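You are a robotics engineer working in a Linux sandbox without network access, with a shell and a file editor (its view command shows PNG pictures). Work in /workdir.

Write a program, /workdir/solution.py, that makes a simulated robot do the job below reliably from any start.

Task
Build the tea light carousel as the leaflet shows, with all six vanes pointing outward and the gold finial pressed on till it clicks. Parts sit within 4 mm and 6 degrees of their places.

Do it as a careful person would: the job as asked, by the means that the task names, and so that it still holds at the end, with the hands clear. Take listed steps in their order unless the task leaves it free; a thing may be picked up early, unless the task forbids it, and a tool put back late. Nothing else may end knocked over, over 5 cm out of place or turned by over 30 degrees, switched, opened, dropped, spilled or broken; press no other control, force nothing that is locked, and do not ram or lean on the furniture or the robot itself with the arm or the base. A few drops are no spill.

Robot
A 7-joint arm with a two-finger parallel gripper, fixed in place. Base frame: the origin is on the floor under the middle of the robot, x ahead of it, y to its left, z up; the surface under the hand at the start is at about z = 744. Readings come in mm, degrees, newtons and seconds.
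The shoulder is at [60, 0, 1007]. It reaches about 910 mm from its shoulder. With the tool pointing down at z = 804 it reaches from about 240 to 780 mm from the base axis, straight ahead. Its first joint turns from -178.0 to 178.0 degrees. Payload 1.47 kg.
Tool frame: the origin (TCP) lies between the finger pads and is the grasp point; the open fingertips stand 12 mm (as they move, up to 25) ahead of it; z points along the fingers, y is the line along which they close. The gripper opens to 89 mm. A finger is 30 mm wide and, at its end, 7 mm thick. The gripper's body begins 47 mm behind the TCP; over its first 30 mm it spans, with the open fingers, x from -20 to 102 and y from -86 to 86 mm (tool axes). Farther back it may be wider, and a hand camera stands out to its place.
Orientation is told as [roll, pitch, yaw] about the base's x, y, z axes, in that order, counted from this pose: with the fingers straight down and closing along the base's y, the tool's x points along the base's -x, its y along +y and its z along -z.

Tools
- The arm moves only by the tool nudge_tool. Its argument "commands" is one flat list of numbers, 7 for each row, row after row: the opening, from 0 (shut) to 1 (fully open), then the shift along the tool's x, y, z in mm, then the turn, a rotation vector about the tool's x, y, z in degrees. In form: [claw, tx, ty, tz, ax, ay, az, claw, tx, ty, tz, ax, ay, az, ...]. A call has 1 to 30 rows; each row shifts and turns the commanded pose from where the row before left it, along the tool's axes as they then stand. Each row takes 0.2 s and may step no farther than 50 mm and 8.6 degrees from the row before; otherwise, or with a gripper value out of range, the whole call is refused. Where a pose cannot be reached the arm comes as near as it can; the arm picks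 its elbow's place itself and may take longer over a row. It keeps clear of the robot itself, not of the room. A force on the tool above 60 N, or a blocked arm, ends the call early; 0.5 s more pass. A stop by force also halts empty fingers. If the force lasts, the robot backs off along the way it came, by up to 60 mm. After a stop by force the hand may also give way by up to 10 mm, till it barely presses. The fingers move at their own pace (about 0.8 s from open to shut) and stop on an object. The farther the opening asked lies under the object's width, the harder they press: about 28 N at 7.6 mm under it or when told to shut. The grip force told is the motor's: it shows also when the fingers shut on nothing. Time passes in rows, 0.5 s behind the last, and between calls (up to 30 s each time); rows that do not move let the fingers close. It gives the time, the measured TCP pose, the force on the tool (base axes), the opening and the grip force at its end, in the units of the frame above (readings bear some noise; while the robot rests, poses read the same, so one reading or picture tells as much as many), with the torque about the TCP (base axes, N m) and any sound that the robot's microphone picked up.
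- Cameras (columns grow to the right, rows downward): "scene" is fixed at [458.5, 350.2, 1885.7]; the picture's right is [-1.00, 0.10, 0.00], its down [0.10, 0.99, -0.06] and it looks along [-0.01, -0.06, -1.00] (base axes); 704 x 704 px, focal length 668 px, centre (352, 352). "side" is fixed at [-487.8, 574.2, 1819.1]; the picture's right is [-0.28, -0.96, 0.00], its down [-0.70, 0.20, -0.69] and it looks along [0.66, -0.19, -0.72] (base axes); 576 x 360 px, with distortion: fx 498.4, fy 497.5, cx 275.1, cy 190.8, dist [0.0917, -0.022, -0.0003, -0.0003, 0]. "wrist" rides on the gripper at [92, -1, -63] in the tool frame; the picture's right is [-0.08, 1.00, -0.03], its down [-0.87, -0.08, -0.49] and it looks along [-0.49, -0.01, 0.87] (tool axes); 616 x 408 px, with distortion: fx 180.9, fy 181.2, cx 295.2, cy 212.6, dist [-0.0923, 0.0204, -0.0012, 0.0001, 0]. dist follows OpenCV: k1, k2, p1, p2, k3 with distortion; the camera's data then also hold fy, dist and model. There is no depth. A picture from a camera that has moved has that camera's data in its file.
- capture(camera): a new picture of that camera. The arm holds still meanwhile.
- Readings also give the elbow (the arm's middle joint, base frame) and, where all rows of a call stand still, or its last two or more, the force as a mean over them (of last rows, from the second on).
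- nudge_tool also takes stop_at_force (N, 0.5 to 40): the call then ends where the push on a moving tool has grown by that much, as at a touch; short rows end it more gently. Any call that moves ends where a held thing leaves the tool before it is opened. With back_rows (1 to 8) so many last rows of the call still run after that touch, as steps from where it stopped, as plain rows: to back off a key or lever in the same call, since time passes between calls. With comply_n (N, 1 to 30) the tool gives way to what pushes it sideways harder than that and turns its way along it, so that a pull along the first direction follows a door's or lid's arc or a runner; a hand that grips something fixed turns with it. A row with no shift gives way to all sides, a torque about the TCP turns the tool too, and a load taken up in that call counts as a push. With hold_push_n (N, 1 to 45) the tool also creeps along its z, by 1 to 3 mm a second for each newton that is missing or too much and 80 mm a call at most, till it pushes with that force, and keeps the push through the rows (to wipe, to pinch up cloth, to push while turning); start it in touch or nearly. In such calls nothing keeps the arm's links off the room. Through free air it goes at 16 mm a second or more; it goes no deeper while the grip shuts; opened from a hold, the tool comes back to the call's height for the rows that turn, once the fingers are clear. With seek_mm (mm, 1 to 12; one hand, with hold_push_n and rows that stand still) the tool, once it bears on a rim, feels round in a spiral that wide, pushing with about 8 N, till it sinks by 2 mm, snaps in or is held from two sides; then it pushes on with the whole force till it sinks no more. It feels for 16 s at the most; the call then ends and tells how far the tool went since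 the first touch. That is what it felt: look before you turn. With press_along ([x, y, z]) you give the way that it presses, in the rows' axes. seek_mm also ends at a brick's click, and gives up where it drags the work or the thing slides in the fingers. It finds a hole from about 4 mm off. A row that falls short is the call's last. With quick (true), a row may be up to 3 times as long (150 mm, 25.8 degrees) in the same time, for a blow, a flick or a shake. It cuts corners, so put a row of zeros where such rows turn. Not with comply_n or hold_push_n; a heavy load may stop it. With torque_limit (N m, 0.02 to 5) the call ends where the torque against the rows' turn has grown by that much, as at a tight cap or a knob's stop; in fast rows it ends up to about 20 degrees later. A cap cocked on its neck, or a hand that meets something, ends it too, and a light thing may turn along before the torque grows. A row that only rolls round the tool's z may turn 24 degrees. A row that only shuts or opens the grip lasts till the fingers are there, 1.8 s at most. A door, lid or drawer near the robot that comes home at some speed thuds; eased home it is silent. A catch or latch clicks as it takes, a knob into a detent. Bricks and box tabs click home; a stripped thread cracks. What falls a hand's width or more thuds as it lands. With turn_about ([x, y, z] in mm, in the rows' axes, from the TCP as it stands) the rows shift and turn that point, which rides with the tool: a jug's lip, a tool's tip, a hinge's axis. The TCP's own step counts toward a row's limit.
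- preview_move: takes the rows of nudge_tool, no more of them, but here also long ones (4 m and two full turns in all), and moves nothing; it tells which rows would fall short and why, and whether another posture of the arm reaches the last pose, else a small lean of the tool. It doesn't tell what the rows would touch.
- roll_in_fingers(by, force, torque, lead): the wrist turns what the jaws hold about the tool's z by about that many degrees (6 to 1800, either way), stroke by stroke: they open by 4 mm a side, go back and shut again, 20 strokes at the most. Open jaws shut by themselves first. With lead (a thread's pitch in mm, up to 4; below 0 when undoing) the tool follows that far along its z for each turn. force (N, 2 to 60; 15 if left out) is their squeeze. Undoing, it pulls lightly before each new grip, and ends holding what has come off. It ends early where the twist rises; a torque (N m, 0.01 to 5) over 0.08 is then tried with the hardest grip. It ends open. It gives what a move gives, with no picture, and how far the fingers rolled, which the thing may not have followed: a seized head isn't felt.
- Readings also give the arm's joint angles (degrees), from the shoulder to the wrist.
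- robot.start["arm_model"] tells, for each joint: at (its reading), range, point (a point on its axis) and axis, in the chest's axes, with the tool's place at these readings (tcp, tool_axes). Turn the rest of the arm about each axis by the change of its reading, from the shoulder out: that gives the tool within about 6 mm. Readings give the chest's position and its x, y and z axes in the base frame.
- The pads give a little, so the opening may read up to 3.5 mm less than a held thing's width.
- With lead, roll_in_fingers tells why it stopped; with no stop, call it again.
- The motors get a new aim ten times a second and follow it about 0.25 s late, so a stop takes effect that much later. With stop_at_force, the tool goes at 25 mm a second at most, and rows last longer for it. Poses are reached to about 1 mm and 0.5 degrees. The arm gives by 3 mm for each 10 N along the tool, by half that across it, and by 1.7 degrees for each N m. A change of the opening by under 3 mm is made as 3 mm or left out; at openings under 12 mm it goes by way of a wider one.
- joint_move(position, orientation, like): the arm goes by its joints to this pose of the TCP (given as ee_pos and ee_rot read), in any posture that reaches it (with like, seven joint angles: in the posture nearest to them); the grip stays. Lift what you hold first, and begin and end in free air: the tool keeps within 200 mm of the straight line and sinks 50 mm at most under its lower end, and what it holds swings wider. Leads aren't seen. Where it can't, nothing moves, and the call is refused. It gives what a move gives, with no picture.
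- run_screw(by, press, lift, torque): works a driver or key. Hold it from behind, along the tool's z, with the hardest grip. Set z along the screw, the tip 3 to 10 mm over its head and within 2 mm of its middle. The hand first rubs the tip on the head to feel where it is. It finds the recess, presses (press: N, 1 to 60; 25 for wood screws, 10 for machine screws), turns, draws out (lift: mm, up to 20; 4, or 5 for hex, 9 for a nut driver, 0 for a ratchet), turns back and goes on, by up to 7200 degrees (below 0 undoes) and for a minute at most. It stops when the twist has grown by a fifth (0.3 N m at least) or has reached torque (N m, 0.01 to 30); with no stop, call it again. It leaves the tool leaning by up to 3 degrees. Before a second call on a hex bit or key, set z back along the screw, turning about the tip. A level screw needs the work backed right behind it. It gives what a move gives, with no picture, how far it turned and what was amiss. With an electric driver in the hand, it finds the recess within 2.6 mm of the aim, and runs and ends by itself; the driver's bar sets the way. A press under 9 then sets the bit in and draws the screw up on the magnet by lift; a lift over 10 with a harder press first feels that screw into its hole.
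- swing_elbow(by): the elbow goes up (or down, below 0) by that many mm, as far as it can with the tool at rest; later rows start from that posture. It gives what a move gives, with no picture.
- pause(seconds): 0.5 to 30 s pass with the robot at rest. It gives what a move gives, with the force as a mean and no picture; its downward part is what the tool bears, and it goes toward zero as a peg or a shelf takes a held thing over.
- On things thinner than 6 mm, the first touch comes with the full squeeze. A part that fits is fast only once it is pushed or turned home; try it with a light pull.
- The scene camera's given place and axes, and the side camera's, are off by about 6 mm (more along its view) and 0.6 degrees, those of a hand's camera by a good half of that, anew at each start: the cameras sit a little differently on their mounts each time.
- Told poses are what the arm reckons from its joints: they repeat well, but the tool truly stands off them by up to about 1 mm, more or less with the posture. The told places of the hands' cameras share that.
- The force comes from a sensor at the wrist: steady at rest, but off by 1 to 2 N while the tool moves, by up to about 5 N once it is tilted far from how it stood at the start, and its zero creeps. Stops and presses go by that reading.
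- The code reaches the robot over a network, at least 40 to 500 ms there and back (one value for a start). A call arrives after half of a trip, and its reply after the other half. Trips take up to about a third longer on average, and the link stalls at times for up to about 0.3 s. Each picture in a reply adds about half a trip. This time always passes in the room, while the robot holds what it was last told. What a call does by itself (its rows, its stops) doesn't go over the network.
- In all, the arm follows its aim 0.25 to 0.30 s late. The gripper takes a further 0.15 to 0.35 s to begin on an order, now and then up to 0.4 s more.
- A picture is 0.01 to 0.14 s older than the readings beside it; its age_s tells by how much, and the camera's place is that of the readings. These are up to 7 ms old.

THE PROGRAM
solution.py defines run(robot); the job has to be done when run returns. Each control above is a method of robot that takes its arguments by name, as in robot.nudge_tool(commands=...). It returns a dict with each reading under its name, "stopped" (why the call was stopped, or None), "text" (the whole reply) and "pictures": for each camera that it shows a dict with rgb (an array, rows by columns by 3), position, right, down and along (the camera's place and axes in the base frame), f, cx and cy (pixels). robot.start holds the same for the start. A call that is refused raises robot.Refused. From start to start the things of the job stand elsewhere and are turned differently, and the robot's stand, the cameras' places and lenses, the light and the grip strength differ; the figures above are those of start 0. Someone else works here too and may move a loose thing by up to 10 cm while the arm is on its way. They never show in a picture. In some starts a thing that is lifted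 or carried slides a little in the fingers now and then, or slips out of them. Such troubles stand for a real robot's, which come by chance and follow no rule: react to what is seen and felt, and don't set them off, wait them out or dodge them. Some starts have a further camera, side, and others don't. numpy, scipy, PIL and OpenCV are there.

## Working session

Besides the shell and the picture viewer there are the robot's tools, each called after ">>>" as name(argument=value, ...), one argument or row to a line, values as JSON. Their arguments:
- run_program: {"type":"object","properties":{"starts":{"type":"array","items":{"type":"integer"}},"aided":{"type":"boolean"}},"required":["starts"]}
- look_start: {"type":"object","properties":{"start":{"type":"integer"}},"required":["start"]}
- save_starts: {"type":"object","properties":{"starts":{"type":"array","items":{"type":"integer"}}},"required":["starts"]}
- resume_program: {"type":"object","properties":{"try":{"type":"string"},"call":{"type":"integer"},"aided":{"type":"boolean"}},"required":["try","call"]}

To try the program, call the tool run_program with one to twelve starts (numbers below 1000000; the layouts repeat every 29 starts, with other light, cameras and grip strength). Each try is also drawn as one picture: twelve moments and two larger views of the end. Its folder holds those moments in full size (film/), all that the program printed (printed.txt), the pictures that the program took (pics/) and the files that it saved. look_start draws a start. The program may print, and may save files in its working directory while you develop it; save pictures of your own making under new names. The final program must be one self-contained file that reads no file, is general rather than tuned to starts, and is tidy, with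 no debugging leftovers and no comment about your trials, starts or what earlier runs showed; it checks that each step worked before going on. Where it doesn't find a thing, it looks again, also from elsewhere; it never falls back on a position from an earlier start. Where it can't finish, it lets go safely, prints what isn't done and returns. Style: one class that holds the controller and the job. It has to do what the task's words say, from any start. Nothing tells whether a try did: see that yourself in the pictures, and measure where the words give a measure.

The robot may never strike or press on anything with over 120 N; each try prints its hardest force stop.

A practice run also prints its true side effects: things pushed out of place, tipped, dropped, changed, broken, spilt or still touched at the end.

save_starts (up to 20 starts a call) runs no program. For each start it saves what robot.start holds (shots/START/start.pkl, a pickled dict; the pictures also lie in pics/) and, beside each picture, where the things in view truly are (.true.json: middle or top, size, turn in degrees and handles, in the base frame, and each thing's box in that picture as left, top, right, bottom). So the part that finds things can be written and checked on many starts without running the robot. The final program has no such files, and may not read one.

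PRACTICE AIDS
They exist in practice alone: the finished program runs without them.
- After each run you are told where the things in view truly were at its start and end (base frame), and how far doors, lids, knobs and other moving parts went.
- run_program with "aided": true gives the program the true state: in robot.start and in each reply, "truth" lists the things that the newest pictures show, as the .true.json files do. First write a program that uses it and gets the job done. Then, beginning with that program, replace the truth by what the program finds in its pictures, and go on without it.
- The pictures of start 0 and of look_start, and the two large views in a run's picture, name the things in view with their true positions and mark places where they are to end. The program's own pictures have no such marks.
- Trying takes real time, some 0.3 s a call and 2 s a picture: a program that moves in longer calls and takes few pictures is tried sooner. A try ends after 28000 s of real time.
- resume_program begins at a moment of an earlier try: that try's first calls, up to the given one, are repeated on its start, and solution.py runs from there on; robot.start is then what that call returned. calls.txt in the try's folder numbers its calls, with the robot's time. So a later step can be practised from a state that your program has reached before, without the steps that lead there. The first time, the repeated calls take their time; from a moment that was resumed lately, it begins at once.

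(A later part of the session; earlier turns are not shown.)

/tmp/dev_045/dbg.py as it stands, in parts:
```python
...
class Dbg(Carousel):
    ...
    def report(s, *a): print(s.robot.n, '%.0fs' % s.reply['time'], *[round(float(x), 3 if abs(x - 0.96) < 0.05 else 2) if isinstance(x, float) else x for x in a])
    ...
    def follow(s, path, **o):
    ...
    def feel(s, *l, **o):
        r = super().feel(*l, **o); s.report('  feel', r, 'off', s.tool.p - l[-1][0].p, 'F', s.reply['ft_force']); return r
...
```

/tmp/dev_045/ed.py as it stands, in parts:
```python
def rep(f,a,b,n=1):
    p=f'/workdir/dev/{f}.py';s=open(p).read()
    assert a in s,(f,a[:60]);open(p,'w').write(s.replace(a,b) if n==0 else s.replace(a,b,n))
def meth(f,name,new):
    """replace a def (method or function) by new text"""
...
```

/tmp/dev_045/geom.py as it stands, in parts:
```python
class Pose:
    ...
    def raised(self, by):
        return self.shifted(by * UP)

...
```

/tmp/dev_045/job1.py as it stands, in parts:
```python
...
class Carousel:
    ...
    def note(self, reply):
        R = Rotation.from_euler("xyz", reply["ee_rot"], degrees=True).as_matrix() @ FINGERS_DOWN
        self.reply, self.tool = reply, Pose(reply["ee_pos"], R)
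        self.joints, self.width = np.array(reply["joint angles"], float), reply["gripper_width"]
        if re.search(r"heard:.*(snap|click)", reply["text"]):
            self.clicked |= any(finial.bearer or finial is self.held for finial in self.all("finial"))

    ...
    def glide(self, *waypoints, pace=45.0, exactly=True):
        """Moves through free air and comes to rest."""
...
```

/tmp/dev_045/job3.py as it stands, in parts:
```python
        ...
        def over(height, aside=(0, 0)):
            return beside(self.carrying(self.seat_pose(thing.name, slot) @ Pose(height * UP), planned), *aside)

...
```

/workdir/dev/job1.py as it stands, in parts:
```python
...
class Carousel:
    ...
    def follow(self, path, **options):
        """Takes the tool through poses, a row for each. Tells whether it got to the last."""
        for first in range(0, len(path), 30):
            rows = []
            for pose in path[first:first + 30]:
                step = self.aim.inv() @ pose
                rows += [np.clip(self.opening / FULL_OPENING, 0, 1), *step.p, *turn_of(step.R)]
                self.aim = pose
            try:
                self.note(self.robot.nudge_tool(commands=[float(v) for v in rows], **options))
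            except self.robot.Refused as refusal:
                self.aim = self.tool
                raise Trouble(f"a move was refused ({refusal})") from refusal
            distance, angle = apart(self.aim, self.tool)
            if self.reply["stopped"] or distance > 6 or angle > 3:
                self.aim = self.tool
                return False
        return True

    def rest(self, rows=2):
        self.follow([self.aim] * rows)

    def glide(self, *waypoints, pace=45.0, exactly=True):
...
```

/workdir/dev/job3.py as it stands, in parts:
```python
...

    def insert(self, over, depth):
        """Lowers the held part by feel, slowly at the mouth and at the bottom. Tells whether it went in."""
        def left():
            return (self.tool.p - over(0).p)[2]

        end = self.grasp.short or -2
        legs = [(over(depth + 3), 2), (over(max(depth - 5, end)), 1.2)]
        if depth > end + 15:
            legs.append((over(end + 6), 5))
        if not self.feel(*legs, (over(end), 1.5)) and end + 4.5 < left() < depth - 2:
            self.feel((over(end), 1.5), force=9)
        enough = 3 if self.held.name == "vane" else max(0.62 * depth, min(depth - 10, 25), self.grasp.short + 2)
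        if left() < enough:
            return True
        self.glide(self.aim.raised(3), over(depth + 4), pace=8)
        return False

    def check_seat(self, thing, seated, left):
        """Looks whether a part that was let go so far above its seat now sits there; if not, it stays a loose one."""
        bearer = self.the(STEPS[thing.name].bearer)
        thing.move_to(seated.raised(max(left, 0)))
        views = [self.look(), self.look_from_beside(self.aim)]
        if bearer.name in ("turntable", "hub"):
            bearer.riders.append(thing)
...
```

```bash
cd /workdir && cat dev/job2.py
```

```text
    # ---- Seeing ----

    def look(self, camera="wrist"):
        view = View(self.robot.capture(camera=camera)["pictures"][camera], self.tint)
        if camera == "wrist":
            self.tool = view.pose @ self.camera.inv()
        view = view.moved(view.pose @ self.mounts[camera])
        view.robot = [(gripper_shape(round(self.width)), self.tool)]
        return view

    def look_from_beside(self, pose):
        """A wrist picture from a clear place next to a tool pose, for a second line of sight."""
        options = [(beside(pose, ahead, across).raised(higher), self.opening, abs(ahead) / 40 + higher / 40)
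                   for ahead, across in ((0, 60), (0, -60), (60, 0), (-60, 0)) for higher in (0, 30, 80)]
        index = self.choose(options, lift=0, least=20)[1]
        self.travel(pose if index is None else options[index][0])
        return self.look()

    def blockers(self, thing, but=()):
        """What may hide a thing."""
        return [(other.kind.shape, other.pose) for other in self.things if other not in (thing, self.held, *but)
                and np.linalg.norm(other.middle - thing.middle) < other.kind.shape.radius + thing.kind.shape.radius + 120]

    def hidden_by_robot(self, view, posture):
        points, _, axes = self.arm.forward(posture)
        centres, radii = self.arm.balls(posture)
        gripper = Pose(points[0, -1], axes[0])([[0, 0, -50], self.camera.p])
        return view.balls_mask(np.vstack([centres, gripper]), np.r_[radii + 15, 95, 45])

    def parking_places(self):
        """Folded poses to either side, first the one that hides less of the table from the scene camera."""
        view = View(self.robot.start["pictures"]["scene"])
        table = view.table_mask()
        ahead = azimuth_of(view.on_level([np.argwhere(table).mean(0)[::-1]], self.level)[0] - self.arm.shoulder)
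        places = []
        for azimuth in np.clip([ahead - 80, ahead + 80], -95, 95):
            pose = Pose(self.arm.shoulder + 265 * toward(azimuth) + 80 * UP, hand(azimuth, 20))
            posture = self.arm.solve(pose.p, pose.R)[0][0]
            places.append(((table & self.hidden_by_robot(view, posture)).sum(), pose))
        return [pose for _, pose in sorted(places, key=lambda scored: scored[0])]

    def viewpoint(self, point, distance, azimuth, lean):
        """A clear pose, near the one asked for, from which the wrist camera looks at a point."""
        options = []
        for turned, leaned, farther in product((0, -20, 20, -45, 45), (0, -12, 12), (0, 40, 90, 150)):
            R = hand(azimuth + turned, lean + leaned)
            pose = Pose(point - R @ self.camera([0, 0, distance + farther]), R)
            options.append((pose, self.opening, abs(turned) / 30 + abs(leaned) / 15 + farther / 50))
        index = self.choose(options, lift=0, least=25)[1]
        return None if index is None else options[index][0]

    def overviews(self):
        """Pictures of the table, each with the mask of what the robot hides, from one place after another."""
        for pose in self.parking_places():
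            self.travel(pose)
            view = self.look("scene")
            rim = cv2.convexHull(cv2.findNonZero(view.table_mask().astype(np.uint8)))[:, 0]
            self.table = view.on_level(rim, self.level)[:, :2].astype(np.float32)
            yield view, self.hidden_by_robot(view, self.joints)
        sights = [(base.middle + 60 * toward(azimuth), 240, azimuth, 10)
                  for base in self.all("base") for azimuth in azimuth_of(base.pose.p) + np.array([-140, -40, 40, 140])]
        sights += [((self.arm.shoulder + radius * toward(azimuth)) * [1, 1, 0] + self.level * UP, 380, azimuth, -25)
                   for azimuth, radius in product(range(-100, 101, 40), (380, 640))]
        for sight in sights:
            pose = self.viewpoint(*sight) if self.inside_table(sight[0]) > -50 else None
            if pose:
                self.travel(pose)
                view = self.look()
                yield view, view.gripper_mask(3)

    def inside_table(self, point):
        return cv2.pointPolygonTest(self.table, (float(point[0]), float(point[1])), True)

    def survey(self, wanted):
        """Finds what has moved or is not known yet; for the wanted kinds it looks all over the table."""
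        for count, (view, hidden) in enumerate(self.overviews()):
            if count == 0 and self.all("base"):
                self.track_base(view)
                for bearer in self.all("hub") + (self.all("turntable") if self.next_part() in ("tree", None) else []):
                    self.track_riders(bearer, view, hidden)
                self.things = [thing for thing in self.things if thing.bearer or thing is self.held
                               or thing.name == "base" or not view.lacks(thing, hidden, 0.45)]
            self.read_table(view, hidden)
            if all(len(self.all(name)) == self.kinds[name].count for name in (wanted if count else self.kinds)):
                break

    def track_base(self, view):
        base = self.the("base")
        score, pose = view.slide(base.kind, base.pose, view.paints["red"], 130)
        if score > 0.3 and apart(pose, base.pose)[0] > 8:
            base.move_to(view.best_turn(base.kind, pose, ()))
            base.seen_close = False

    def track_riders(self, bearer, view, hidden):
        """Follows a hub or turntable that may have spun by its vanes or trees, and forgets those that are gone."""
        riders, scored = [thing for thing in bearer.riders if thing.name != "finial"], []
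        for thing in self.things:
            if thing not in riders and thing.middle[2] > bearer.middle[2] + 20:
                hidden = hidden | view.covered_by(thing.kind.shape.solids, thing.pose, 2)
        for angle in range(0, 360, 3) if riders else [0]:
            pose = bearer.pose @ Pose(R=rz(angle))
            shares = [view.share(rider.kind, pose @ bearer.pose.inv() @ rider.pose, hidden) for rider in riders]
            scored.append(((np.nan_to_num(shares, nan=0.5) + 0.12 * (angle == 0)).sum(), pose))
        bearer.move_to(best(scored)[1])
        for rider in riders:
            if view.lacks(rider, hidden, 0.2):
                bearer.riders.remove(rider)
                self.things.remove(rider)

    def unexplained(self, view, kind, but=None):
        """The mask of a picture without the known things, save for flat ones on which a thing of a kind would show."""
        free = np.ones(view.size[::-1], bool)
        for thing in self.things:
            solids, grow = thing.kind.shape.solids, 2
            flat = thing.name in ("base", "turntable", "hub", "rack", "block") or thing.name == "tea light" and thing.bearer
            if flat and thing.kind.paint != kind.paint:
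                solids, grow = [solid for solid in solids if kind.paint == "gold" and solid.paint in ("gold", "wood")], 1
            if thing is not but:
                free &= ~view.covered_by(solids, thing.pose, grow)
        return free

    def read_table(self, view, hidden):
        """Adds the missing things that a picture shows. With a holder, the wooden parts are read anew."""
        table = view.table_mask()
        for kind in self.kinds.values():
            paint = view.paints[kind.paint] * ~hidden * (True if kind.name in ("leaflet", "spindle") else table)
            while len(self.all(kind.name)) < kind.count:
                pose = self.likeliest(view, kind, paint * self.unexplained(view, kind), hidden)
                if not pose:
                    break
                if kind.name in ("rack", "block"):
                    self.things = [thing for thing in self.things if thing.kind.paint != "wood" or thing.seen_close]
                reaches = (5, 4, 3, 2, 1.5) if kind.name == "leaflet" else (2, 1.5, 1)
                pose = fit([view], kind.shape, pose, [3, 3, 0.01, 0.01, 0.01, 3], reaches=reaches).pose
                self.things.append(Thing(kind, pose))

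    def likeliest(self, view, kind, likeness, hidden):
        """The likeliest pose for a kind of thing, if there is one; after failures less will do.

        What is seen from a low angle at the table's edge may be the floor, so it counts less."""
        scored, may_have_fallen = [], self.failures and kind.name == self.next_part()
        for score, pose in view.search(kind, likeness, self.level):
            if kind.name in STEPS and unit(view.at - pose.p)[2] < 0.7 and self.inside_table(pose(kind.shape.middle)) < 20:
                score -= 0.3
            if kind.name == "vane" and pose.R[2, 2] > 0.99:
                score += 0.15 if self.over_rack(pose) else -1
            if kind.name in (*DISCS, "spindle") and pose.R[2, 2] < 0.5 and not may_have_fallen:
                continue
            if score > (0.45 if self.failures < 3 else 0.28) and not (kind.name == "spindle" and pose.R[2, 2] > 0.9):
                scored.append((score - 0.1 * (abs(pose.R[2, 2] - kind.rests[0].R[2, 2]) > 0.5), pose))
        for block in self.all("block") if kind.name == "spindle" else ():
            if view.slide(kind, block.pose @ kind.rests[0], likeness, 3)[0] > 0.2:
                scored.append((2, block.pose @ kind.rests[0]))
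        if self.calibrated and kind.name == self.next_part():
            seats = [self.seat_pose(kind.name, slot) for slot in self.free_slots(kind.name)]
            scored += [(0.5, seat) for seat in seats if view.share(kind, seat, hidden) > 0.65]
        scored = [(score - 0.5 * self.mirages_at(kind, pose), pose)
                  for score, pose in scored if self.mirages_at(kind, pose) < 2]
        return best(scored)[1] if scored else None

    def mirages_at(self, kind, pose):
        """How often a close look has found no such thing there."""
        middle = pose(kind.shape.middle)
        return sum(name == kind.name and np.linalg.norm(place - middle) < 15 for name, place in self.mirages)

    def miss(self, thing):
        self.mirages.append((thing.name, thing.middle))
        if not thing.bearer and thing.name != "base":
            self.things.remove(thing)
        raise Trouble(f"a {thing.name} is not where it was seen")

    def over_rack(self, pose):
        return any((np.abs(rack.pose.inv()(pose.p)[:2]) < [150, 14]).all() for rack in self.all("rack"))

    def sight_base(self, view, guess):
        """The base's pose from one picture alone: first by its red patch, then by all its edges."""
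        kind, blockers = self.kinds["base"], self.blockers(self.the("base"))
        disc = Shape(kind.shape.solids[:1], creases=False)
        pose = view.slide(kind, guess, view.paints["red"], 50)[1]
        pose = fit([view.painted("red")], disc, pose, [9, 9, 9, 0.3, 0.3, 0.01], blockers, reaches=(12, 9, 7, 5, 3, 2)).pose
        pose = view.best_turn(kind, pose, blockers)
        starts = [pose.shifted(share * (pose.p - view.at) + drop * view.R[:, 1]) for share in (-0.03, -0.015, 0, 0.015)
                  for drop in (-2, 0)]
        return max((fit([view], kind.shape, start, [9, 9, 9, 3, 3, 3], blockers) for start in starts),
                   key=lambda result: result.support)

    def calibrate(self):
        """Looks at the base from all round, for the wrist camera's mount, the kit's size and the table's height."""
        base, sights = self.the("base"), []
        outward = azimuth_of(base.pose.p - self.arm.shoulder)
        for turned, lean, distance in ((-135, 20, 220), (-75, -10, 330), (-25, 20, 210), (0, -25, 240), (50, 0, 360),
                                       (90, 25, 220), (140, -5, 230)):
            pose = self.viewpoint(base.middle, distance, outward + turned, lean)
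            if pose:
                self.travel(pose)
                view = self.look()
                sight = self.sight_base(view, base.pose)
                if sight.support > 0.4:
                    sights.append((view.pose, sight))
        if len(sights) < 4:
            raise Trouble("the base was not seen well enough")
        first = sights[0][1].pose

        def unpack(x):
            return Pose(x[:3], turn(x[3:6])), Pose(first.p + x[6:9], rz(azimuth_of(first.R[:, 0]) + x[9])), 1 + x[10] / 100

        def miss(expected, sight):
            quarters = np.round(azimuth_of((expected.R.T @ sight.pose.R)[:, 0]) / 90)
            twist = np.r_[expected.p - sight.pose.p, turn_of(expected.R @ rz(90 * quarters) @ sight.pose.R.T)]
            spread = sight.covariance + np.diag([0.3, 0.3, 0.3, 0.08, 0.08, 0.08]) ** 2
            return np.linalg.solve(np.linalg.cholesky(spread), twist)

        def misses(x):
            mount, pose, growth = unpack(x)
            out = [x[:6] / [4, 4, 5, 0.4, 0.4, 0.4]]
            for camera, sight in sights:
                seen = (camera @ mount).inv() @ pose
                out.append(miss(camera @ Pose(seen.p / growth, seen.R), sight))
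            return np.concatenate(out)

        result = least_squares(misses, least_squares(misses, np.zeros(11)).x, loss="cauchy", f_scale=2.5)
        if (np.abs(result.fun[6:]).reshape(-1, 6).max(1) < 5).sum() < 4:
            raise Trouble("the sights of the base do not agree")
        self.mounts["wrist"], pose, growth = unpack(result.x)
        self.scale *= growth
        self.kinds = make_kinds(self.scale)
        for thing in self.things:
            thing.kind = self.kinds[thing.name]
            if thing is not base:
                thing.move_to(thing.pose.shifted(pose.p - base.pose.p))
        base.move_to(pose)
        base.seen_close, self.level = True, pose.p[2]
        self.travel(self.parking_places()[0])
        view = self.look("scene")
        seen = view.slide(base.kind, pose, view.paints["red"], 40)[1]
        seen = fit([view], base.kind.shape, seen, [20, 20, 20, 0.01, 0.01, 1], self.blockers(base)).pose
        self.mounts["scene"] = self.mounts["scene"] @ view.pose.inv() @ pose @ seen.inv() @ view.pose

    def ways_to_lie(self, thing, rests, turns):
        """For each of some ways in which a loose part may lie at its place: poses, turned by some angles."""
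        heading = azimuth_of(thing.pose.R[:, 2 if thing.name in ROUND else 0])
        floor = self.level + BASE_TOP * self.scale * (self.off_base(thing) < 0)
        for rest in rests:
            if rest.p[2] < 25 or rest in thing.kind.slants or thing.name == "vane" and self.over_rack(thing.pose):
                yield [Pose([*thing.middle[:2], floor], rz(heading + turned)) @ thing.kind.centred(rest)
                       for turned in (turns if abs(rest.R[2, 2]) < 0.9999 else [0])]

    def sunk(self, points):
        """How deep points lie in the table or in the base."""
        base = self.the("base")
        return max(self.level - points[:, 2].min(), -base.kind.shape.solids[0].distance(base.pose.inv()(points)).min())

    def which_way_up(self, kind, pose, views):
        """A part's pose, turned over if a tea light's wick does not show, or if a vane's peg shows on the other side."""
        def wood_at_peg(pose):
            stem, peg, blade = kind.shape.solids
            masks = [view.covered_by([peg], pose, 0) & ~view.covered_by([stem, blade], pose, 1) for view in views]
            return sum((view.paints["wood"][mask & ~view.gripper_mask(2)] - 0.25).sum() for view, mask in zip(views, masks))

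        if kind.name == "vane":
            turned = pose @ Pose(R=rx(180))
            likelier = wood_at_peg(turned) > wood_at_peg(pose) + 12
            return turned if likelier and self.sunk(turned(kind.shape.corners)) < 6 else pose
        if kind.name != "tea light":
            return pose
        wick = lathe([(2, 15 * self.scale), (2, 19 * self.scale)], "grey")
        turned = pose @ resting(2 * kind.shape.middle[2], roll=180)
        toward_eye, away = sorted((pose, turned), key=lambda each: -each.inv()(views[-1].at)[2])
        votes = [view.is_plain(wick, toward_eye) for view in views if unit(toward_eye.inv()(view.at))[2] > 0.35]
        return toward_eye if False in votes else away if True in votes else pose

    def recognise(self, thing, views, reach=30, least=0.38):
        """Finds a thing in close pictures, near where it was seen. Tells whether it is there.

        With two pictures it is also found where it lies or leans on something."""
        kind, blockers = thing.kind, self.blockers(thing)
        likeness = {view: np.where(self.unexplained(view, kind, thing) & ~view.gripper_mask(1),
                                   view.paints[kind.paint], np.float32(0.3)) for view in views}

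        def judged(pose, spread):
            if thing.name in ROUND and kind.period:
                pose = views[-1].best_turn(kind, fit(views, kind.shape, pose, spread, blockers).pose, blockers)
            result = fit(views, kind.shape, pose, spread, blockers, reaches=(4, 3, 2, 1.5, 1, 1))
            colour = np.mean([view.slide(kind, result.pose, likeness[view], 0)[0] for view in views])
            sunk = np.clip(self.sunk(result.pose(kind.shape.corners)) - 4, 0, 10) if loose else 0
            return result.support + 0.3 * colour - 0.15 * (spread is LEANING) - 0.03 * sunk, result.pose

        def triangulated(pose):
            other, face = views[-2].slide(kind, pose, likeness[views[-2]], 40)[1], np.vstack(kind.face(pose)).mean(0)
            rays = np.stack([unit(views[-1].at - pose(face)), unit(other(face) - views[-2].at)], 1)
            return pose.shifted(np.clip(np.linalg.pinv(rays)[0] @ (other.p - pose.p), -25, 90) * rays[:, 0])

        def slid(poses):
            return best(views[-1].slide(kind, pose, likeness[views[-1]], reach) for pose in poses)[1]

        loose = thing.name in STEPS and not thing.bearer
        scored = [judged(thing.pose, spread) for spread in (SLIDING, LEANING)[:len(views)]]
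        scored.append(judged(slid([thing.pose]), SLIDING))
        if loose and not (thing.name in ROUND and abs(thing.pose.R[2, 2]) > 0.999):
            scored += [judged(slid(poses), SLIDING) for poses in self.ways_to_lie(thing, kind.rests, range(-12, 13, 3))]
        if loose and len(views) > 1 and best(scored)[0] < 0.8:
            for rests, spread in ((kind.rests, SLIDING), (kind.slants, LEANING)):
                for pose in map(slid, self.ways_to_lie(thing, rests, range(0, 360, 6))):
                    scored += [judged(pose, spread), judged(triangulated(pose), LEANING)]
            for roll in (0, 180) if thing.name == "vane" else (0,):
                scored.append(judged(best(scored)[1] @ Pose(R=rx(roll)), LEANING))
        score, pose = best(scored)
        self.score = score  #D
        if score > least:
            thing.move_to(self.which_way_up(kind, pose, views) if loose and len(views) > 1 else pose)
            thing.seen_close = True
        return score > least

    def check_neighbours(self, thing, view):
        """Looks whether the things round one are still in their places, and makes those more exact."""
        for other in self.things:
            near = np.linalg.norm(other.middle - thing.middle) < other.kind.shape.radius + 110
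            if not near or other.bearer or other is thing or other.name == "leaflet":
                continue
            if view.shows(other.pose(other.kind.shape.corners)).mean() < 0.7:
                continue
            gone = view.lacks(other, view.gripper_mask(3), 0.1) and not self.mirages_at(other.kind, other.pose)
            if gone and not any(shape.hides(pose.inv()([other.middle]), pose.inv()(view.at), 8)[0]
                                for shape, pose in self.blockers(other)):
                self.miss(other)
            if not other.seen_close:
                self.recognise(other, [view], reach=12, least=0.7)

    def look_at_hold(self):
        """Takes a picture and updates how the held part sits in the fingers.

        The part counts as slid when a new pose suits this picture better and the hold's first picture worse."""
        view, shape = self.look(), self.held.kind.shape
        self.held.move_to(self.tool @ self.in_hand)
        now = view.behind(self.blockers(self.held)).within(self.tool)
        first, pose = self.hold = self.hold or (now, self.in_hand)
        result = fit([first, now], shape, self.in_hand, [0.3, 0.8, 0.3, 0.8, 0.5, 0.8], prior=pose)
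        shown, unhindered = (len(shape.seen_edges(pose, now, blockers)) for blockers in (now.robot, now.robot[:1]))
        if first is not now and shown > min(0.85 * unhindered, 50):
            ray = unit((pose(shape.middle) - now.at) * [1, 0, 1])
            across, spread = ry(90) @ ray, np.diag([0, 0.5, 0, 1, 6, 1])
            spread[:3, 0], spread[:3, 2] = 4 * across, 0.6 * ray
            starts = [Pose(slid * across, ry(tipped)) @ result.pose for slid in (-6, -3, 0, 3, 6) for tipped in (-6, 0, 6)]
            fits = [fit([now], shape, start, spread, prior=pose, reaches=(4, 3, 2, 1.5, 1, 1)) for start in starts]
            for slid in range(6, 49, 6) if self.held.name == "spindle" else ():
                spread[:3, :3], spread[4, 4] = pose.R * [0.7, 0.7, 4], 0.7
                fits.append(fit([now], shape, result.pose @ Pose(-slid * UP), spread, reaches=(4, 3, 2, 1.5, 1, 1)))
            changes = [(each, min(sum(apart(each.pose, pose)), 12)) for each in fits]
            free, change = max(changes, key=lambda pair: pair[0].support - 0.006 * pair[1])
            gain = fit([first, now], shape, free.pose, [1] * 6, reaches=(1,)).supports - result.supports
            if gain[1] > 0.06 + 0.008 * change and gain[1] - gain[0] > 0.2:
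                result, self.hold = free, (now, free.pose)
            self.gain = gain, result.supports[-1]  #D
            if result.supports[-1] < 0.15:
                raise Trouble(f"the {self.held.name} sits badly in the fingers")
        self.in_hand = result.pose
        return view.behind([(shape, self.tool @ self.in_hand)])

    def lookouts(self, bearer, over):
        """Clear poses to either side of a tool pose, from which the hand and its load hide the least of the bearer."""
        shape, blockers, camera = bearer.with_riders(), self.blockers(bearer, bearer.riders), self.hold[0]
        least = min(8, self.least_gap(over, self.joints) - 0.5)

        def clear(pose):
            way = self.straight(over, pose)
            return way and self.is_clear(way, least)

        def merit(pose):
            hand_and_load = [(gripper_shape(round(self.width)), pose), (self.held.kind.shape, pose @ self.in_hand)]
            seen = shape.seen_edges(bearer.pose, camera.moved(pose @ camera.pose), hand_and_load + blockers)
            return len(seen) * (120 + abs((pose.p - over.p) @ over.R[:, 1]) - (pose.p - over.p)[2])

        for side in (1, -1):
            poses = [beside(over, ahead, side * across).raised(higher)
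                     for ahead, across, higher in product((-40, 0, 40), (0, 30, 60), (0, 25))]
            yield next(filter(clear, sorted(poses, key=merit, reverse=True)), over)

    def measure_bearer(self, bearer, views):
        """Updates the pose of a built-in part that takes the next one; it has some play and may have spun."""
        kind, shape, blockers = bearer.kind, bearer.with_riders(), self.blockers(bearer, bearer.riders)
        tilt = 0.6 if bearer.bearer else 0.05

        def fitted(pose):
            height = self.seat_pose(bearer.name, 0).p[2] if bearer.bearer else self.level
            upright = Pose([*pose.p[:2], height], rz(azimuth_of(pose.R[:, 0])))
            return fit(views, shape, pose, [2, 2, 0.3, tilt, tilt, 3 if kind.period else 0.01], blockers, upright,
                       reaches=(4, 3, 2, 1.5, 1, 1))

        def doubt(result):
            spun = azimuth_of(results[0].pose.R.T @ result.pose.R[:, 0])
            return 0 if result is results[0] else 0.3 if abs(spun) > 30 and abs(wrap(spun, kind.period)) < 4 else 0.05

        results = [fitted(bearer.pose)]
        if results[0].supports.max() < 0.5:
            results += [fitted(bearer.pose.shifted(4 * toward(azimuth))) for azimuth in range(0, 360, 60)]
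        if kind.period and len(views) < 3:
            pose = max(results, key=lambda each: each.supports.sum()).pose
            results += [fitted(view.best_turn(kind, pose, blockers, shape if bearer.bearer else None)) for view in views]
        result = max(results, key=lambda each: each.supports.sum() - doubt(each))
        self.gain = result.supports  #D
        if result.supports.max() < 0.3:
            raise Trouble(f"the {bearer.name} is not where it was")
        bearer.move_to(result.pose)
```

```bash
cd /workdir && cat dev/head.py && cat dev/ed.py && cat dev/mk.py && cat dev/q && cat dev/ends
```

```text
"""Builds the tea light carousel: tea lights, spindle, turntable, trees, hub, finial and vanes.

The scene camera finds the things by their colours. The wrist camera then lays a model's edges on each part
before it is picked, while it is held and after it is let go. Parts are lowered into their seats by feel.
"""
import copy
import re
from collections import Counter, namedtuple
from contextlib import suppress
from functools import cached_property, lru_cache, partial
from itertools import islice, product

import cv2
import numpy as np
from scipy.optimize import least_squares
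from scipy.spatial import ConvexHull, cKDTree
from scipy.spatial.transform import Rotation

UP = np.array([0.0, 0.0, 1.0])
FINGERS_DOWN = np.diag([-1.0, 1.0, -1.0])
FULL_OPENING = 88.8

# The robot's own mast, which the elbow has to keep away from.
MAST = np.array([-100.0, 165.0])

# Up to this distance from the shoulder the hand can still come at a thing in several ways.
EASY_REACH = 830.0

# Heights over the table at which the tool may travel.
HEIGHTS = (0, 110, 150, 190, 230, 270, 310, 370, 440, 510)

# The kit's measures in mm for a base of 224 mm, each from its part's own origin.
BASE_TOP, RING_TOP, SOCKET_TOP, RING_ORBIT = 19.7, 24.5, 49.5, 85.0
SPINDLE_FOOT, COLLAR_TOP, SHAFT_TOP, PIN_TOP, BLOCK_TOP = 34.0, 7.0, 141.6, 171.1, 40.0
DISC_TOP, PEG_TOP, PEG_ORBIT = 5.9, 14.6, 35.0
HUB_TOP, HOLE_ORBIT, FINIAL_TOP, BALL_RADIUS = 15.8, 20.0, 44.9, 9.65
STEM_HALF, VANE_PEG = 5.9, 19.4

# Colour classes: mean and spread of log(R/G), log(B/G) and log(G), each taken against the table's.
WHITE = (0.22, 0.15, 0.75)
PAINTS = [
    ("table", (0.00, 0.00, 0.00), (0.06, 0.09, 0.25)),
    ("table", (0.04, -0.03, -0.45), (0.07, 0.11, 0.35)),
    ("green", (-0.47, -0.46, 0.00), (0.17, 0.19, 0.45)),
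    ("red", (1.10, 0.18, -0.50), (0.22, 0.16, 0.42)),
    ("red", (0.72, 0.13, 0.05), (0.11, 0.12, 0.24)),
    ("wood", (0.37, -0.09, 0.55), (0.07, 0.10, 0.25)),
    ("wood", (0.43, -0.24, 0.15), (0.07, 0.11, 0.28)),
    ("brown", (0.50, 0.00, -0.45), (0.10, 0.13, 0.36)),
    ("brown", (0.41, 0.07, 0.00), (0.06, 0.08, 0.22)),
    ("gold", (0.45, -0.85, 0.20), (0.12, 0.35, 0.50)),
    ("white", WHITE, (0.05, 0.08, 0.28)),
    ("grey", (0.18, 0.15, -0.40), (0.07, 0.10, 0.70)),
]

ROUND = ("base", "turntable", "hub", "spindle", "tea light", "tree", "finial")
DISCS = ("hub", "tea light")
TALL = ("leaflet", "base", "block", "spindle")

# How far a thing may stray in x, y, z (mm) and about them (degrees), on the table or on other things.
SLIDING = (5, 5, 0.05, 0.02, 0.02, 5)
LEANING = (5, 5, 5, 8, 8, 5)

# Openings against a part's width: to let go of it, and the steps in which to shut on a tea light's thin cup.
RELEASE, GENTLY = 5.0, np.array([1.0, -4.0, -7.0])

# Where a part is offered to its seat, in mm toward the camera and across; a new look precedes each group.
SEARCH = ([(0, 0)], [(0, 0), (1.3, 0), (-1.3, 0)], [(0, 1.3), (0, -1.3), (2.6, 0), (-2.6, 0)])

# How often one step is begun; a failure counts twice.
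TRIES = 26

Fit = namedtuple("Fit", "pose support supports covariance")

# The tool's pose in the part's frame; short is how far above its seat the part has to be let go,
# and swing is how the part moves as the jaws shut on it.
Grasp = namedtuple("Grasp", "pose width opening short cost firm swing", defaults=[None])

# The leaflet's steps in their order: where each part sits on its bearer, and how deep it goes in.
Seat = namedtuple("Seat", "bearer height orbit depth")
STEPS = {
    "tea light": Seat("base", BASE_TOP, RING_ORBIT, RING_TOP - BASE_TOP),
    "spindle": Seat("base", BASE_TOP + SPINDLE_FOOT, 0, SOCKET_TOP - BASE_TOP),
    "turntable": Seat("spindle", COLLAR_TOP, 0, PIN_TOP - COLLAR_TOP),
    "tree": Seat("turntable", DISC_TOP, PEG_ORBIT, PEG_TOP - DISC_TOP),
    "hub": Seat("spindle", SHAFT_TOP, 0, PIN_TOP - SHAFT_TOP),
    "finial": Seat("hub", HUB_TOP, 0, PIN_TOP - SHAFT_TOP - HUB_TOP),
    "vane": Seat("hub", HUB_TOP + STEM_HALF, HOLE_ORBIT, VANE_PEG - STEM_HALF),
}


class Trouble(Exception):
    """A step did not go as planned."""


# A picture that shows nothing of use can also end in an empty mask or a singular fit.
TROUBLES = (Trouble, ValueError, cv2.error)


def unit(v):
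    return v / np.maximum(np.linalg.norm(v, axis=-1, keepdims=True), 1e-12)


def best(scored):
    """Of (score, anything) pairs, the one with the highest score."""
    return max(scored, key=lambda pair: pair[0])


def turn(vector):
    """Rotation matrix of a rotation vector in degrees."""
    return Rotation.from_rotvec(vector, degrees=True).as_matrix()


def turn_of(R):
    return Rotation.from_matrix(R).as_rotvec(degrees=True)


def rx(a):
    return turn([a, 0, 0])


def ry(a):
    return turn([0, a, 0])


def rz(a):
    return turn([0, 0, a])


def toward(azimuth):
    a = np.radians(azimuth)
    return np.stack([np.cos(a), np.sin(a), 0 * a], -1)


def azimuth_of(v):
    return float(np.degrees(np.arctan2(v[1], v[0])))


def wrap(angle, period=360.0):
    return (angle + period / 2) % period - period / 2


def hand(azimuth, lean=0.0):
    """Fingers down with the camera toward the azimuth; a positive lean lowers the camera."""
    return rz(azimuth) @ np.diag([1.0, -1.0, -1.0]) @ ry(-lean)
def rep(f,a,b,n=1):
    p=f'/workdir/dev/{f}.py';s=open(p).read()
    assert a in s,(f,a[:60]);open(p,'w').write(s.replace(a,b) if n==0 else s.replace(a,b,n))
def meth(f,name,new):
    """replace a def (method or function) by new text"""
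    import re
    p=f'/workdir/dev/{f}.py';s=open(p).read()
    m=re.search(r'^( *)def '+name+r'\(',s,re.M);assert m,name
    e=re.search(r'\n\n+(?= {0,%d}\S)'%len(m.group(1)),s[m.start():])
    end=m.start()+e.start() if e else len(s.rstrip('\n'))
    open(p,'w').write(s[:m.start()]+new.strip('\n')+s[end:])
import sys
def rd(f): return open(f'/workdir/dev/{f}.py').read().rstrip('\n')+'\n'
def prod(): return '\n\n'.join(rd(f) for f in ['head','geom','shapes','kin','view','job1'])+rd('job2')+rd('job3')
if __name__=='__main__':
    if sys.argv[1:]==['final']: text=''.join(l for l in prod().splitlines(True) if not l.endswith('#D\n'))+'\n\ndef run(robot):\n    Carousel(robot).run()\n'
    else: text=prod()+'\n\n'+rd('dbg')+'\n'+'\n'.join(sys.argv[1:])+'\n'
    open('/workdir/solution.py','w').write(text)
#!/usr/bin/env python3
# short digest of runs: q [run numbers]
import sys,glob,re
ds=sorted(glob.glob('/workdir/runs/%s*'%(sys.argv[1] if sys.argv[1:] else sorted(glob.glob('/workdir/runs/*'))[-1].split('/')[-1][:3])))
for d in ds:
    print('##',d.split('/')[-1]);part=''
    for l in open(d+'/printed.txt'):
        l=re.sub(r' +',' ',l.rstrip());l=re.sub(r'^(\d+) \d+s',r'\1',l);w=l.split()
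        if not w: continue
        nums=[float(x) for x in re.findall(r'-?\d+\.?\d*',l)];k=w[1] if len(w)>1 and w[0].isdigit() else w[0]
        if k=='=====': part=w[2][:4];continue
        if k=='!' and 'touch []' in l: continue
        if k=='sight' and nums[1]>0.55 or k=='fingers' and 'F' in l or k=='survey' and '{}' in l: continue
        if k=='plan' and w[2]=='True': continue
        if k=='recognise' and 'True' in l and nums[1]>0.6 and abs(nums[5])+abs(nums[6])<16: continue
        if k=='feel' and ('True' in l or abs(nums[3])<3.5): continue
        if k=='inhand' and 'False' in l and max(map(abs,nums[1:7]))<2 and (len(nums)<8 or nums[-1]>0.4): continue
        if k=='inhand' and max(map(abs,nums[1:4]))<1.2 and max(map(abs,nums[4:7]))<5 and (len(nums)<8 or nums[-1]>0.35): continue
        if k=='REFUSED' and 'no way' in l or k=='feel' and part=='fini' and nums[3]<9: continue
        if k=='calibrated': l=l[:45]
        if k=='bearer' and max(map(abs,nums[1:7]))<2.5 and max(nums[9:])>0.5: continue
        if k=='seat' and nums[1]>0.5 and max(map(abs,nums[2:5]))<1.8 and max(map(abs,nums[5:8]))<3.3: continue
        if k=='plan' or k=='calibrated' or k=='!' and 'snap' in l or 'left the fingers' in l: continue
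        if k=='seat' and nums[1]>0.4 and max(map(abs,nums[2:5]))<2.2 and max(map(abs,nums[5:8]))<5.5: continue
        if k=='bearer' and max(map(abs,nums[1:7]))<4 and max(nums[9:])>0.5: continue
        if k=='inhand' and 'True' in l and nums[-1]>0.45: continue
        if k=='feel' and -9<nums[3]<-5: continue
        if k=='recognise' and 'reach' in l: continue
        if k=='!' and 'SIMDROP' in l: print(part,w[1],'DROP',l.split('z ')[1].split()[0],end='; ');continue
        if k=='PUTDOWN': print(part,w[0],'PD',end='; ');continue
        print(part,re.sub(r'stopped in row \d+: the held thing ','',l)[:150])
#!/usr/bin/env python3
# montage of the last film frame round the carousel
exec(open('/workdir/dev/tl.py').read())
ims=[]
for d in sorted(glob.glob('/workdir/runs/%03d_*'%int(sys.argv[1]))):
    im=cv2.imread(sorted(glob.glob(d+'/film/*.png'))[-1]);v=View(dict(json.load(open(sorted(glob.glob(d+'/pics/*scene.json'))[0])),rgb=im[:,:,::-1]))
    m=cv2.GaussianBlur((v.paints['red']*v.table_mask()).astype(np.float32),(0,0),25);y,x=np.unravel_index(m.argmax(),m.shape)
    z=1.5;im=cv2.warpAffine(im,np.array([[z,0,150-z*x],[0,z,160-z*y]]),(300,300),flags=cv2.INTER_CUBIC)
    cv2.putText(im,d.split('_')[-1],(3,14),0,0.5,(0,255,255));ims.append(im)
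cv2.imwrite('/workdir/v/a.png',mont(ims,min(4,len(ims))))
```

```bash
cd /workdir && cat solution.py | head -60; for d in runs/047* runs/048* runs/049* runs/050* runs/051*; do echo == $d; head -c 1800 $d/printed.txt; done; cat dev/dbg.py
```

```text
def run(robot):
    def show(r): print(r["stopped"], r["ee_pos"], [l for l in r["text"].split("\n") if not l.startswith(("chest", "elbow", "joint", "ee_", "ft_", "grip", "time", "mean"))])
    show(robot.nudge_tool(commands=[1, -40, 0, 0, 0, 0, 0] * 17 + [1, 0, 0, 0, 0, 0, 0] * 2))
    for k in range(4):
        show(robot.nudge_tool(commands=[1, 30, 0, 0, 0, 0, 0] + [1, 0, 0, 0, 0, 0, 0] * 2))
== runs/047_start154
time: 763.4
ee_pos: [567.2, -117.0, 969.4]
ee_rot: [-3.1, -12.5, -179.6]
ft_force: [-0.2, 0.4, -1.4]
mean force: [-0.27, 0.45, -1.45]
ft_torque: [0.02, -0.01, 0.0]
gripper_width: 11.1
grip_force: 27.8
joint angles: [-24.3, 21.1, 13.8, 88.0, -4.3, 84.4, -10.0]
elbow: [205.1, -51.0, 1261.9]
joints allow a turn about the tool's z of: [190.0, -170.0]
chest position: [-0.2, 0.1, 1007.0]
chest axes: [[1.0, 0.0, 0.0], [0.0, 1.0, 0.0], [0.0, 0.0, 1.0]]
time: 764.8
ee_pos: [567.2, -117.0, 969.5]
ee_rot: [-3.1, -12.5, -179.6]
ft_force: [-0.2, 0.2, -1.3]
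mean force: [-0.19, 0.31, -1.37]
ft_torque: [0.01, -0.02, -0.01]
gripper_width: 11.1
grip_force: 27.6
joint angles: [-24.3, 21.1, 13.8, 88.0, -4.3, 84.4, -10.0]
elbow: [205.1, -51.0, 1261.9]
chest position: [-0.2, 0.1, 1007.0]
chest axes: [[1.0, 0.0, 0.0], [0.0, 1.0, 0.0], [0.0, 0.0, 1.0]]
== runs/048_start154
stopped in row 15: the force on the tool changed by as much as was asked; the commanded pose now lies on the row's line, as far along as the tool got
time: 760.2
ee_pos: [570.0, -117.2, 963.8]
ee_rot: [-3.5, -12.6, -179.5]
ft_force: [0.1, 0.4, 0.7]
ft_torque: [-0.01, 0.03, 0.0]
gripper_width: 11.1
grip_force: 27.6
stopped in row 15: the force on the tool changed by as much as was asked; the commanded pose now lies on the row's line, as far along as the tool got
[569.0, -116.8, 963.8]
== runs/049_start154
None
time: 761.8
ee_pos: [570.2, -116.7, 963.1]
ee_rot: [-3.4, -11.8, -179.5]
ft_force: [1.0, 0.5, 8.5]
ft_torque: [0.08, 0.16, -0.02]
gripper_width: 11.1
grip_force: 27.6
[570.1, -116.6, 962.8]
== runs/050_start145
None [466.6, 308.9, 1163.3] [0.1, 0.0, 0.0] [0.19, 0.49, 0.27] []
None [459.4, 289.9, 1161.6] [0.2, -0.3, 0.1] [0.17, -0.43, -0.06] []
None [377.1, 66.3, 1138.5] [-0.2, -0.1, -0.1] [-0.12, -0.46, -0.13] []
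None [376.6, 67.5, 1123.5] [0.0, -0.4, -0.2] None []
None [376.5, 67.4, 1123.6] [0.0, -0.1, 0.3] [0.11, -0.12, 0.0] []
None [377.5, 65.9, 1138.6] [-0.1, 0.2, 0.0] [-0.16, 0.04, -0.14] []
None [377.5, 66.0, 1138.5] [-0.2, 0.0, -0.1] [-0.03, 0.12, -0.14] []
None [376.6, 67.6, 1123.7] [0.2, 0.2, -0.2] None []
None [376.6, 67.6, 1124.0] [0.3, 0.2, -0.2] [0.18, 0.15, -0.15] []
None [377.6, 66.4, 1138.6] [0.3, -0.2, -0.1] [0.14, -0.23, -0.15] []
None [377.5, 66.4, 1138.6] [0.3, -0.3, -0.2] [0.18, -0.28, -0.26] []
None [377.1, 68.2, 1123.7] [0.0, -0.2, -0.1] None []
None [377.1, 68.1, 1123.9] [-0.2, -0.2, 0.0] [0.01, -0.21, 0.02] []
None [378.1, 66.1, 1138.5] [0.2, -0.3, -0.4] [0.04, -0.19, -0.14] []
None [378.1, 66.1, 1138.4] [-0.1, 0.0, -0.1] [0.09, -0.24, -0.22] []
== runs/051_start145
None [498.1, 395.6, 1172.5] ['out of reach, approached as far as the arm can: row 14 (row 14: the arm is stretched; short by 28.0 mm and 0.0 degrees)']
None [488.1, 367.1, 1170.0] []
None [477.3, 339.1, 1167.6] []
None [466.8, 310.6, 1164.4] []
None [456.7, 282.7, 1160.9] []
import pickle, time, os, traceback
np.set_printoptions(suppress=True, precision=2, linewidth=200)
TROUBLES = (Trouble,); UPTO = None; TRIES = 18; SKIP = (); DROPS = {}; NEAR = (40, 160); CHANCE = {}; LATE = 0.2; FLIP = {}; FUSE = {}
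def P(p): return None if p is None else (p.p, p.R)
def U(p): return None if p is None else Pose(*p)
class Counting:
    def __init__(s, r): s.r, s.n, s.start, s.Refused = r, 0, r.start, r.Refused; s.fuse = None; s.width = 0
    def __getattr__(s, name):
        def f(**k):
            cut = False
            if name == 'nudge_tool' and s.fuse is not None:
                rows = np.reshape(k['commands'], (-1, 7)); mv = np.cumsum(np.abs(rows[:, 1:]).max(1) > 0.01)
                if mv[-1] > s.fuse:
                    i = int(np.argmax(mv > s.fuse)); rows = np.vstack([rows[:i + 2], rows[[0] * 6] * [1, 0, 0, 0, 0, 0, 0]]); rows[i:i + 4, 0] = min(1, (s.width + 9) / 88.8)
                    rows = rows[:30]; k = dict(commands=rows.ravel().tolist()); s.fuse = None; cut = True
                else: s.fuse -= mv[-1]
            try:
                d = getattr(s.r, name)(**k); s.width = d.get('gripper_width', s.width)
                if cut: d['stopped'] = 'SIMDROP z %.0f' % (d['ee_pos'][2] - 744)
            except s.Refused as e: print('  REFUSED', s.n, name, str(e)[:200]); raise
            s.n += 1
            if name == 'joint_move' and np.abs(np.array(k['position']) - d['ee_pos']).max() > 3: print('  JM', s.n, np.array(k['position']), np.array(k['orientation']), np.array(k['like']), d['text'][:400].replace('\n', ' | '))
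            if name == 'capture': s.pic = d['pictures'][k['camera']]
            else:
                snd = [l for l in d['text'].split('\n') if 'sound' in l or 'heard' in l or 'click' in l]
                if d['stopped'] or snd: print('  !', s.n, (d['stopped'] or '').replace('the force on the tool changed by as much as was asked', 'touch').split('; the commanded')[0], snd, d['ft_force'])
            return d
        return f
class Dbg(Carousel):
    log = []
    def report(s, *a): print(s.robot.n, '%.0fs' % s.reply['time'], *[round(float(x), 3 if abs(x - 0.96) < 0.05 else 2) if isinstance(x, float) else x for x in a])
    def state(s):
        T = s.things
        return dict(scale=s.scale, level=s.level, table=s.table, mounts={k: P(v) for k, v in s.mounts.items()}, camera=P(s.camera), aim=P(s.aim), opening=s.opening,
            things=[(t.name, P(t.pose), t.seen_close, T.index(t.bearer) if t.bearer else None, t.slot) for t in T], in_hand=P(s.in_hand), held=T.index(s.held) if s.held else None,
            grasp=s.grasp and (P(s.grasp[0]), *s.grasp[1:6]), tool=P(s.tool), width=s.width, joints=s.joints)
    def restore(s, d):
        s.scale, s.level, s.table, s.opening = d['scale'], d['level'], d['table'], d['opening']
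        s.mounts = {k: U(v) for k, v in d['mounts'].items()}; s.camera, s.aim, s.in_hand = U(d['camera']), U(d['aim']), U(d['in_hand'])
        s.kinds = make_kinds(s.scale); s.things = [Thing(s.kinds[n], U(p)) for n, p, *_ in d['things']]
        for t, (_, _, c, b, sl) in zip(s.things, d['things']):
            t.seen_close, t.slot = c, sl
            if b is not None: t.bearer = s.things[b]; t.bearer.riders.append(t)
        s.held = None if d['held'] is None else s.things[d['held']]
        s.grasp = d['grasp'] and Grasp(U(d['grasp'][0]), *d['grasp'][1:])
        s.tool, s.width, s.joints = U(d['tool']), d['width'], d['joints']
    pending = None
    def flush(s):
        if s.pending:
            s.pending['after'] = s.state()
            with open('log.pkl', 'ab') as f: pickle.dump(s.pending, f)
        s.pending = None
    def look(s, camera='wrist'):
        s.flush(); v = super().look(camera)
        s.pending = dict(n=s.robot.n, cam=camera, pic={k: x for k, x in s.robot.pic.items() if k != 'rgb'}, before=s.state(), by=traceback.extract_stack()[-2].name)
        return v
    def follow(s, path, **o):
        s.flush()
        if s.drop and s.held:
            d = [np.hypot(*((p @ s.in_hand)(s.held.kind.shape.middle) - s.the('base').pose.p)[:2]) for p in path]
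            if min(d) < s.drop:
                k = int(np.argmax(np.array(d) < s.drop)); s.drop = 0; super().follow(path[:k + 1]); was = s.opening
                s.opening = s.width + 8; super().follow([s.aim]); s.opening = was; super().follow([s.aim]); s.report('SIMDROP', d[k], s.aim.p[2] - s.level)
                return False
        return super().follow(path, **o)
    drop = 0; placed = Counter()
    def place(s):
        s.placed[s.held.name] += 1
        if s.placed[s.held.name] in DROPS.get(s.held.name, ()): s.drop = np.random.default_rng(int(s.level * 100) + s.robot.n).uniform(*NEAR)
        return super().place()
    rng = None
    def pick(s, t, *a):
        s.rng = s.rng or np.random.default_rng(int(s.level * 1e4)); s.arm_drop = t is not s.flip and s.rng.random() < CHANCE.get(t.name, CHANCE.get('', 0)) / (1 + 4 * s.failures)
        return super().pick(t, *a)
    arm_drop = False
    def let_go(s, *a): s.robot.fuse = None; return super().let_go(*a)
    def insert(s, *a): s.robot.fuse = None; return super().insert(*a)
    def recover(s): s.robot.fuse = None; s.arm_drop = False; return super().recover()
    def turn_bearer(s, *a): s.report('TURN', *a); return super().turn_bearer(*a)
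    def lookouts(s, *a):
        if s.drop: s.drop = 1e3
        return super().lookouts(*a)
    def feel(s, *l, **o):
        r = super().feel(*l, **o); s.report('  feel', r, 'off', s.tool.p - l[-1][0].p, 'F', s.reply['ft_force']); return r
    def set_fingers(s, o):
        super().set_fingers(o); s.report('  fingers', float(o), s.width, s.reply['grip_force'], 'F', s.reply['ft_force'])
    def travel(s, goal):
        super().travel(goal); q = s.arm.solve(goal.p, goal.R)[0][0]
        if np.abs(s.joints - q)[3:].max() > 25: s.report('  travel', s.joints.round(), 'planned', q.round())
    def free_slots(s, name): return [] if name in SKIP else super().free_slots(name)
    def recognise(s, t, v, **k):
        p = t.pose; r = super().recognise(t, v, **k)
        if not k or not r: s.report('  recognise', t.name, k, r, float(s.score), t.pose.p.round(), t.pose.p - p.p, float(t.pose.R[2, 2]))
        return r
    def look_at_hold(s):
        p, h = s.in_hand, s.hold; s.gain = ()
        if s.arm_drop: s.arm_drop = False; s.robot.fuse = int(s.rng.uniform(30, 55) if s.rng.random() < LATE else s.rng.uniform(*FUSE.get(s.held.name, (3, 30))))
        try: return super().look_at_hold()
        finally:
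            r = bool(h) and s.hold is not h
            if r or apart(p, s.in_hand)[0] > 0.5 or apart(p, s.in_hand)[1] > 1 or s.gain and s.gain[1] < 0.45: s.report('  inhand', r, s.in_hand.p - p.p, turn_of(s.in_hand.R @ p.R.T), *s.gain)
    def measure_bearer(s, b, *a, **k):
        p = b.pose
        try: return super().measure_bearer(b, *a, **k)
        finally: s.report('  bearer', b.pose.p - p.p, turn_of(b.pose.R @ p.R.T), 'tilt', b.pose.R[:2, 2] * 57.3, s.gain)
    def plan_picking(s, t, *a, **k):
        t0 = time.process_time(); c, g = (np.inf, None) if t is s.flip and a[0] else super().plan_picking(t, *a, **k)
        R = g and (t.pose @ g.pose).R
        s.report('  plan', *a, float(c), *(('az %.0f' % azimuth_of(R[:, 0]), 'z', R[:, 2], 'gc %.1f' % g.cost, 'SWING %.0f' % np.linalg.norm(turn_of(g.swing.R)) if g.swing else '') if g else ()), 'cpu %.1f' % (time.process_time() - t0)); return c, g
    def calibrate(s):
        super().calibrate(); s.report('calibrated', s.scale, s.level, s.the('base').pose.p, azimuth_of(s.the('base').pose.R[:, 0]), *[np.r_[m.p, turn_of(m.R)] for m in s.mounts.values()])
    def sight_base(s, *a):
        r = super().sight_base(*a); s.report('  sight', r.support, r.pose.p, turn_of(r.pose.R)); return r
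    def build_in(s, name):
        s.report('=====', name)
        if name == UPTO: raise SystemExit
        return super().build_in(name)
    def push_clear(s, t): s.report('DRAG', t.pose.p); return super().push_clear(t)
    def put_down(s):
        s.report('PUTDOWN'); t = s.held; side = t is s.flip and int(s.level * 1000) % 3 == 0
        if side: s.ways_to_put_down = lambda k: Carousel.ways_to_put_down(k)[-1:]
        try: super().put_down()
        except Trouble as e: print('   pd:', e); raise
        if t is s.flip:
            s.flip = None; s.report('FLIPPED', side); s.__dict__.pop('ways_to_put_down', None); s.things.remove(t); raise Trouble('test')
    flip = None
    def approach(s, t, *a):
        if FLIP.pop(t.name, 0): s.flip = t
        return super().approach(t, *a)
    def which_way_up(s, k, p, v):
        r = super().which_way_up(k, p, v)
        if s.flip: r = r @ resting(2 * k.shape.middle[2], 180)
        elif apart(r, p)[1] > 90: s.report('OTHERWAY', k.name, float(r.R[2, 2]))
        return r
    def count_as_built(s, t):
        r = super().count_as_built(t); by = traceback.extract_stack()[-2].name
        if r != (by == 'check_seat'): s.report('ADOPT', by, r)
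        return r
    def survey(s, *a):
        super().survey(*a); s.report('survey', {k.name: k.count - len(s.all(k.name)) for k in s.kinds.values() if k.count != len(s.all(k.name))})
def run(robot):
    pickle.dump(dict(robot.start), open('start.pkl', 'wb')); j = Dbg(Counting(robot)); t0 = time.time()
    try: j.run()
    except (Exception, SystemExit): traceback.print_exc(limit=-3, file=__import__('sys').stdout)
    j.flush(); print('END', j.next_step() and j.next_step()[0], 'cpu', round(time.process_time()), 'real', round(time.time() - t0)); print(' \n' * 1500)
```

```bash
cd /workdir && grep -ho "out of reach[^|]*" runs/04[3-6]*/calls.txt | sed 's/[0-9.]\+/N/g' | sort | uniq -c | sort -rn | head; head -c 600 runs/046_start154/calls.txt; python3 - <<'E'
exec(open('/workdir/dev/ed.py').read())
rep('job1','''            if self.reply["stopped"] or distance > 6 or angle > 3:
                self.aim = self.tool
                return False
        return True

    def rest(self, rows=2):
        self.follow([self.aim] * rows)
''','''            give = 0.5 * np.linalg.norm(self.reply["ft_force"])
            missed = self.reply["stopped"] or distance > 6 + give or angle > 3
            if missed or "out of reach" in self.reply["text"]:
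                self.aim = self.tool
            if missed:
                return False
        return True

    def rest(self, rows):
        self.follow([self.aim] * rows)

    def weigh(self):
        """The load on the tool at rest."""
        self.note(self.robot.pause(seconds=0.5))
        return -self.reply["mean force"][2]
''')
meth('job3','insert','''
    def insert(self, over, depth):
        """Lowers the held part by feel, slowly at the mouth and at the bottom. Tells whether it went in.

        If not, it is drawn back; where its bearer then hangs on it, it is in after all and is lowered again."""
        def left():
            return (self.tool.p - over(0).p)[2]

        end, load = self.grasp.short or -2, self.weigh()
        legs = [(over(depth + 3), 2), (over(max(depth - 5, end)), 1.2)]
        if depth > end + 15:
            legs.append((over(end + 6), 5))
        if not self.feel(*legs, (over(end), 1.5)) and end + 4.5 < left() < depth - 2:
            self.feel((over(end), 1.5), force=9)
        enough = 4.5 if self.held.name == "vane" else max(0.62 * depth, min(depth - 10, 25), self.grasp.short + 2)
        if (reached := left()) < enough:
            return True
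        self.glide(self.aim.raised(3), over(depth + 4), pace=8, exactly=False)
        sticks = reached < depth - 2 and self.weigh() > load + 0.6
        if sticks:
            self.feel((over(end), 1.5), force=9)
        return sticks
''')
E
grep -n "self.rest(" dev/job*.py
```

```text
1 4.0 s joint_move
2 4.1 s capture
3 20.9 s joint_move
4 22.3 s nudge_tool
5 22.4 s capture
6 25.1 s joint_move
7 25.1 s capture
8 28.2 s joint_move
9 28.3 s capture
10 31.5 s joint_move
11 31.6 s capture
12 34.6 s joint_move
13 34.7 s capture
14 37.1 s joint_move
15 37.2 s capture
16 40.7 s joint_move
17 40.8 s capture
18 43.9 s nudge_tool
19 46.1 s joint_move
20 48.3 s joint_move
21 48.4 s capture
22 49.1 s capture
23 66.8 s joint_move
24 69.0 s joint_move
25 69.1 s capture
26 72.4 s nudge_tool
27 73.6 s nudge_tool
28 73.7 s capture
29 77.8 s nudge_tool
30 77.9 s capture
31 80.2 s nudge_tooldev/job1.py:104:        self.rest(1)
dev/job1.py:111:            self.rest(3)
```

```bash
cd /workdir && python3 dev/mk.py && python3 - <<'E'
s=open('/workdir/solution.py').read()
a='enough = 4.5 if'
assert a in s
s=s.replace(a,'self.pulls = getattr(self, "pulls", 0) + (self.held.name == "vane"); enough = (-9 if self.pulls % 2 else 4.5) if')
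s=s.replace('''        if sticks:
''','''        self.report("PULL", float(reached), float(self.weigh() - load), sticks)
        if sticks:
''')
open('/workdir/solution.py','w').write(s)
E
python3 -c "import ast;ast.parse(open('/workdir/solution.py').read())"
```

```text
(no output)
```

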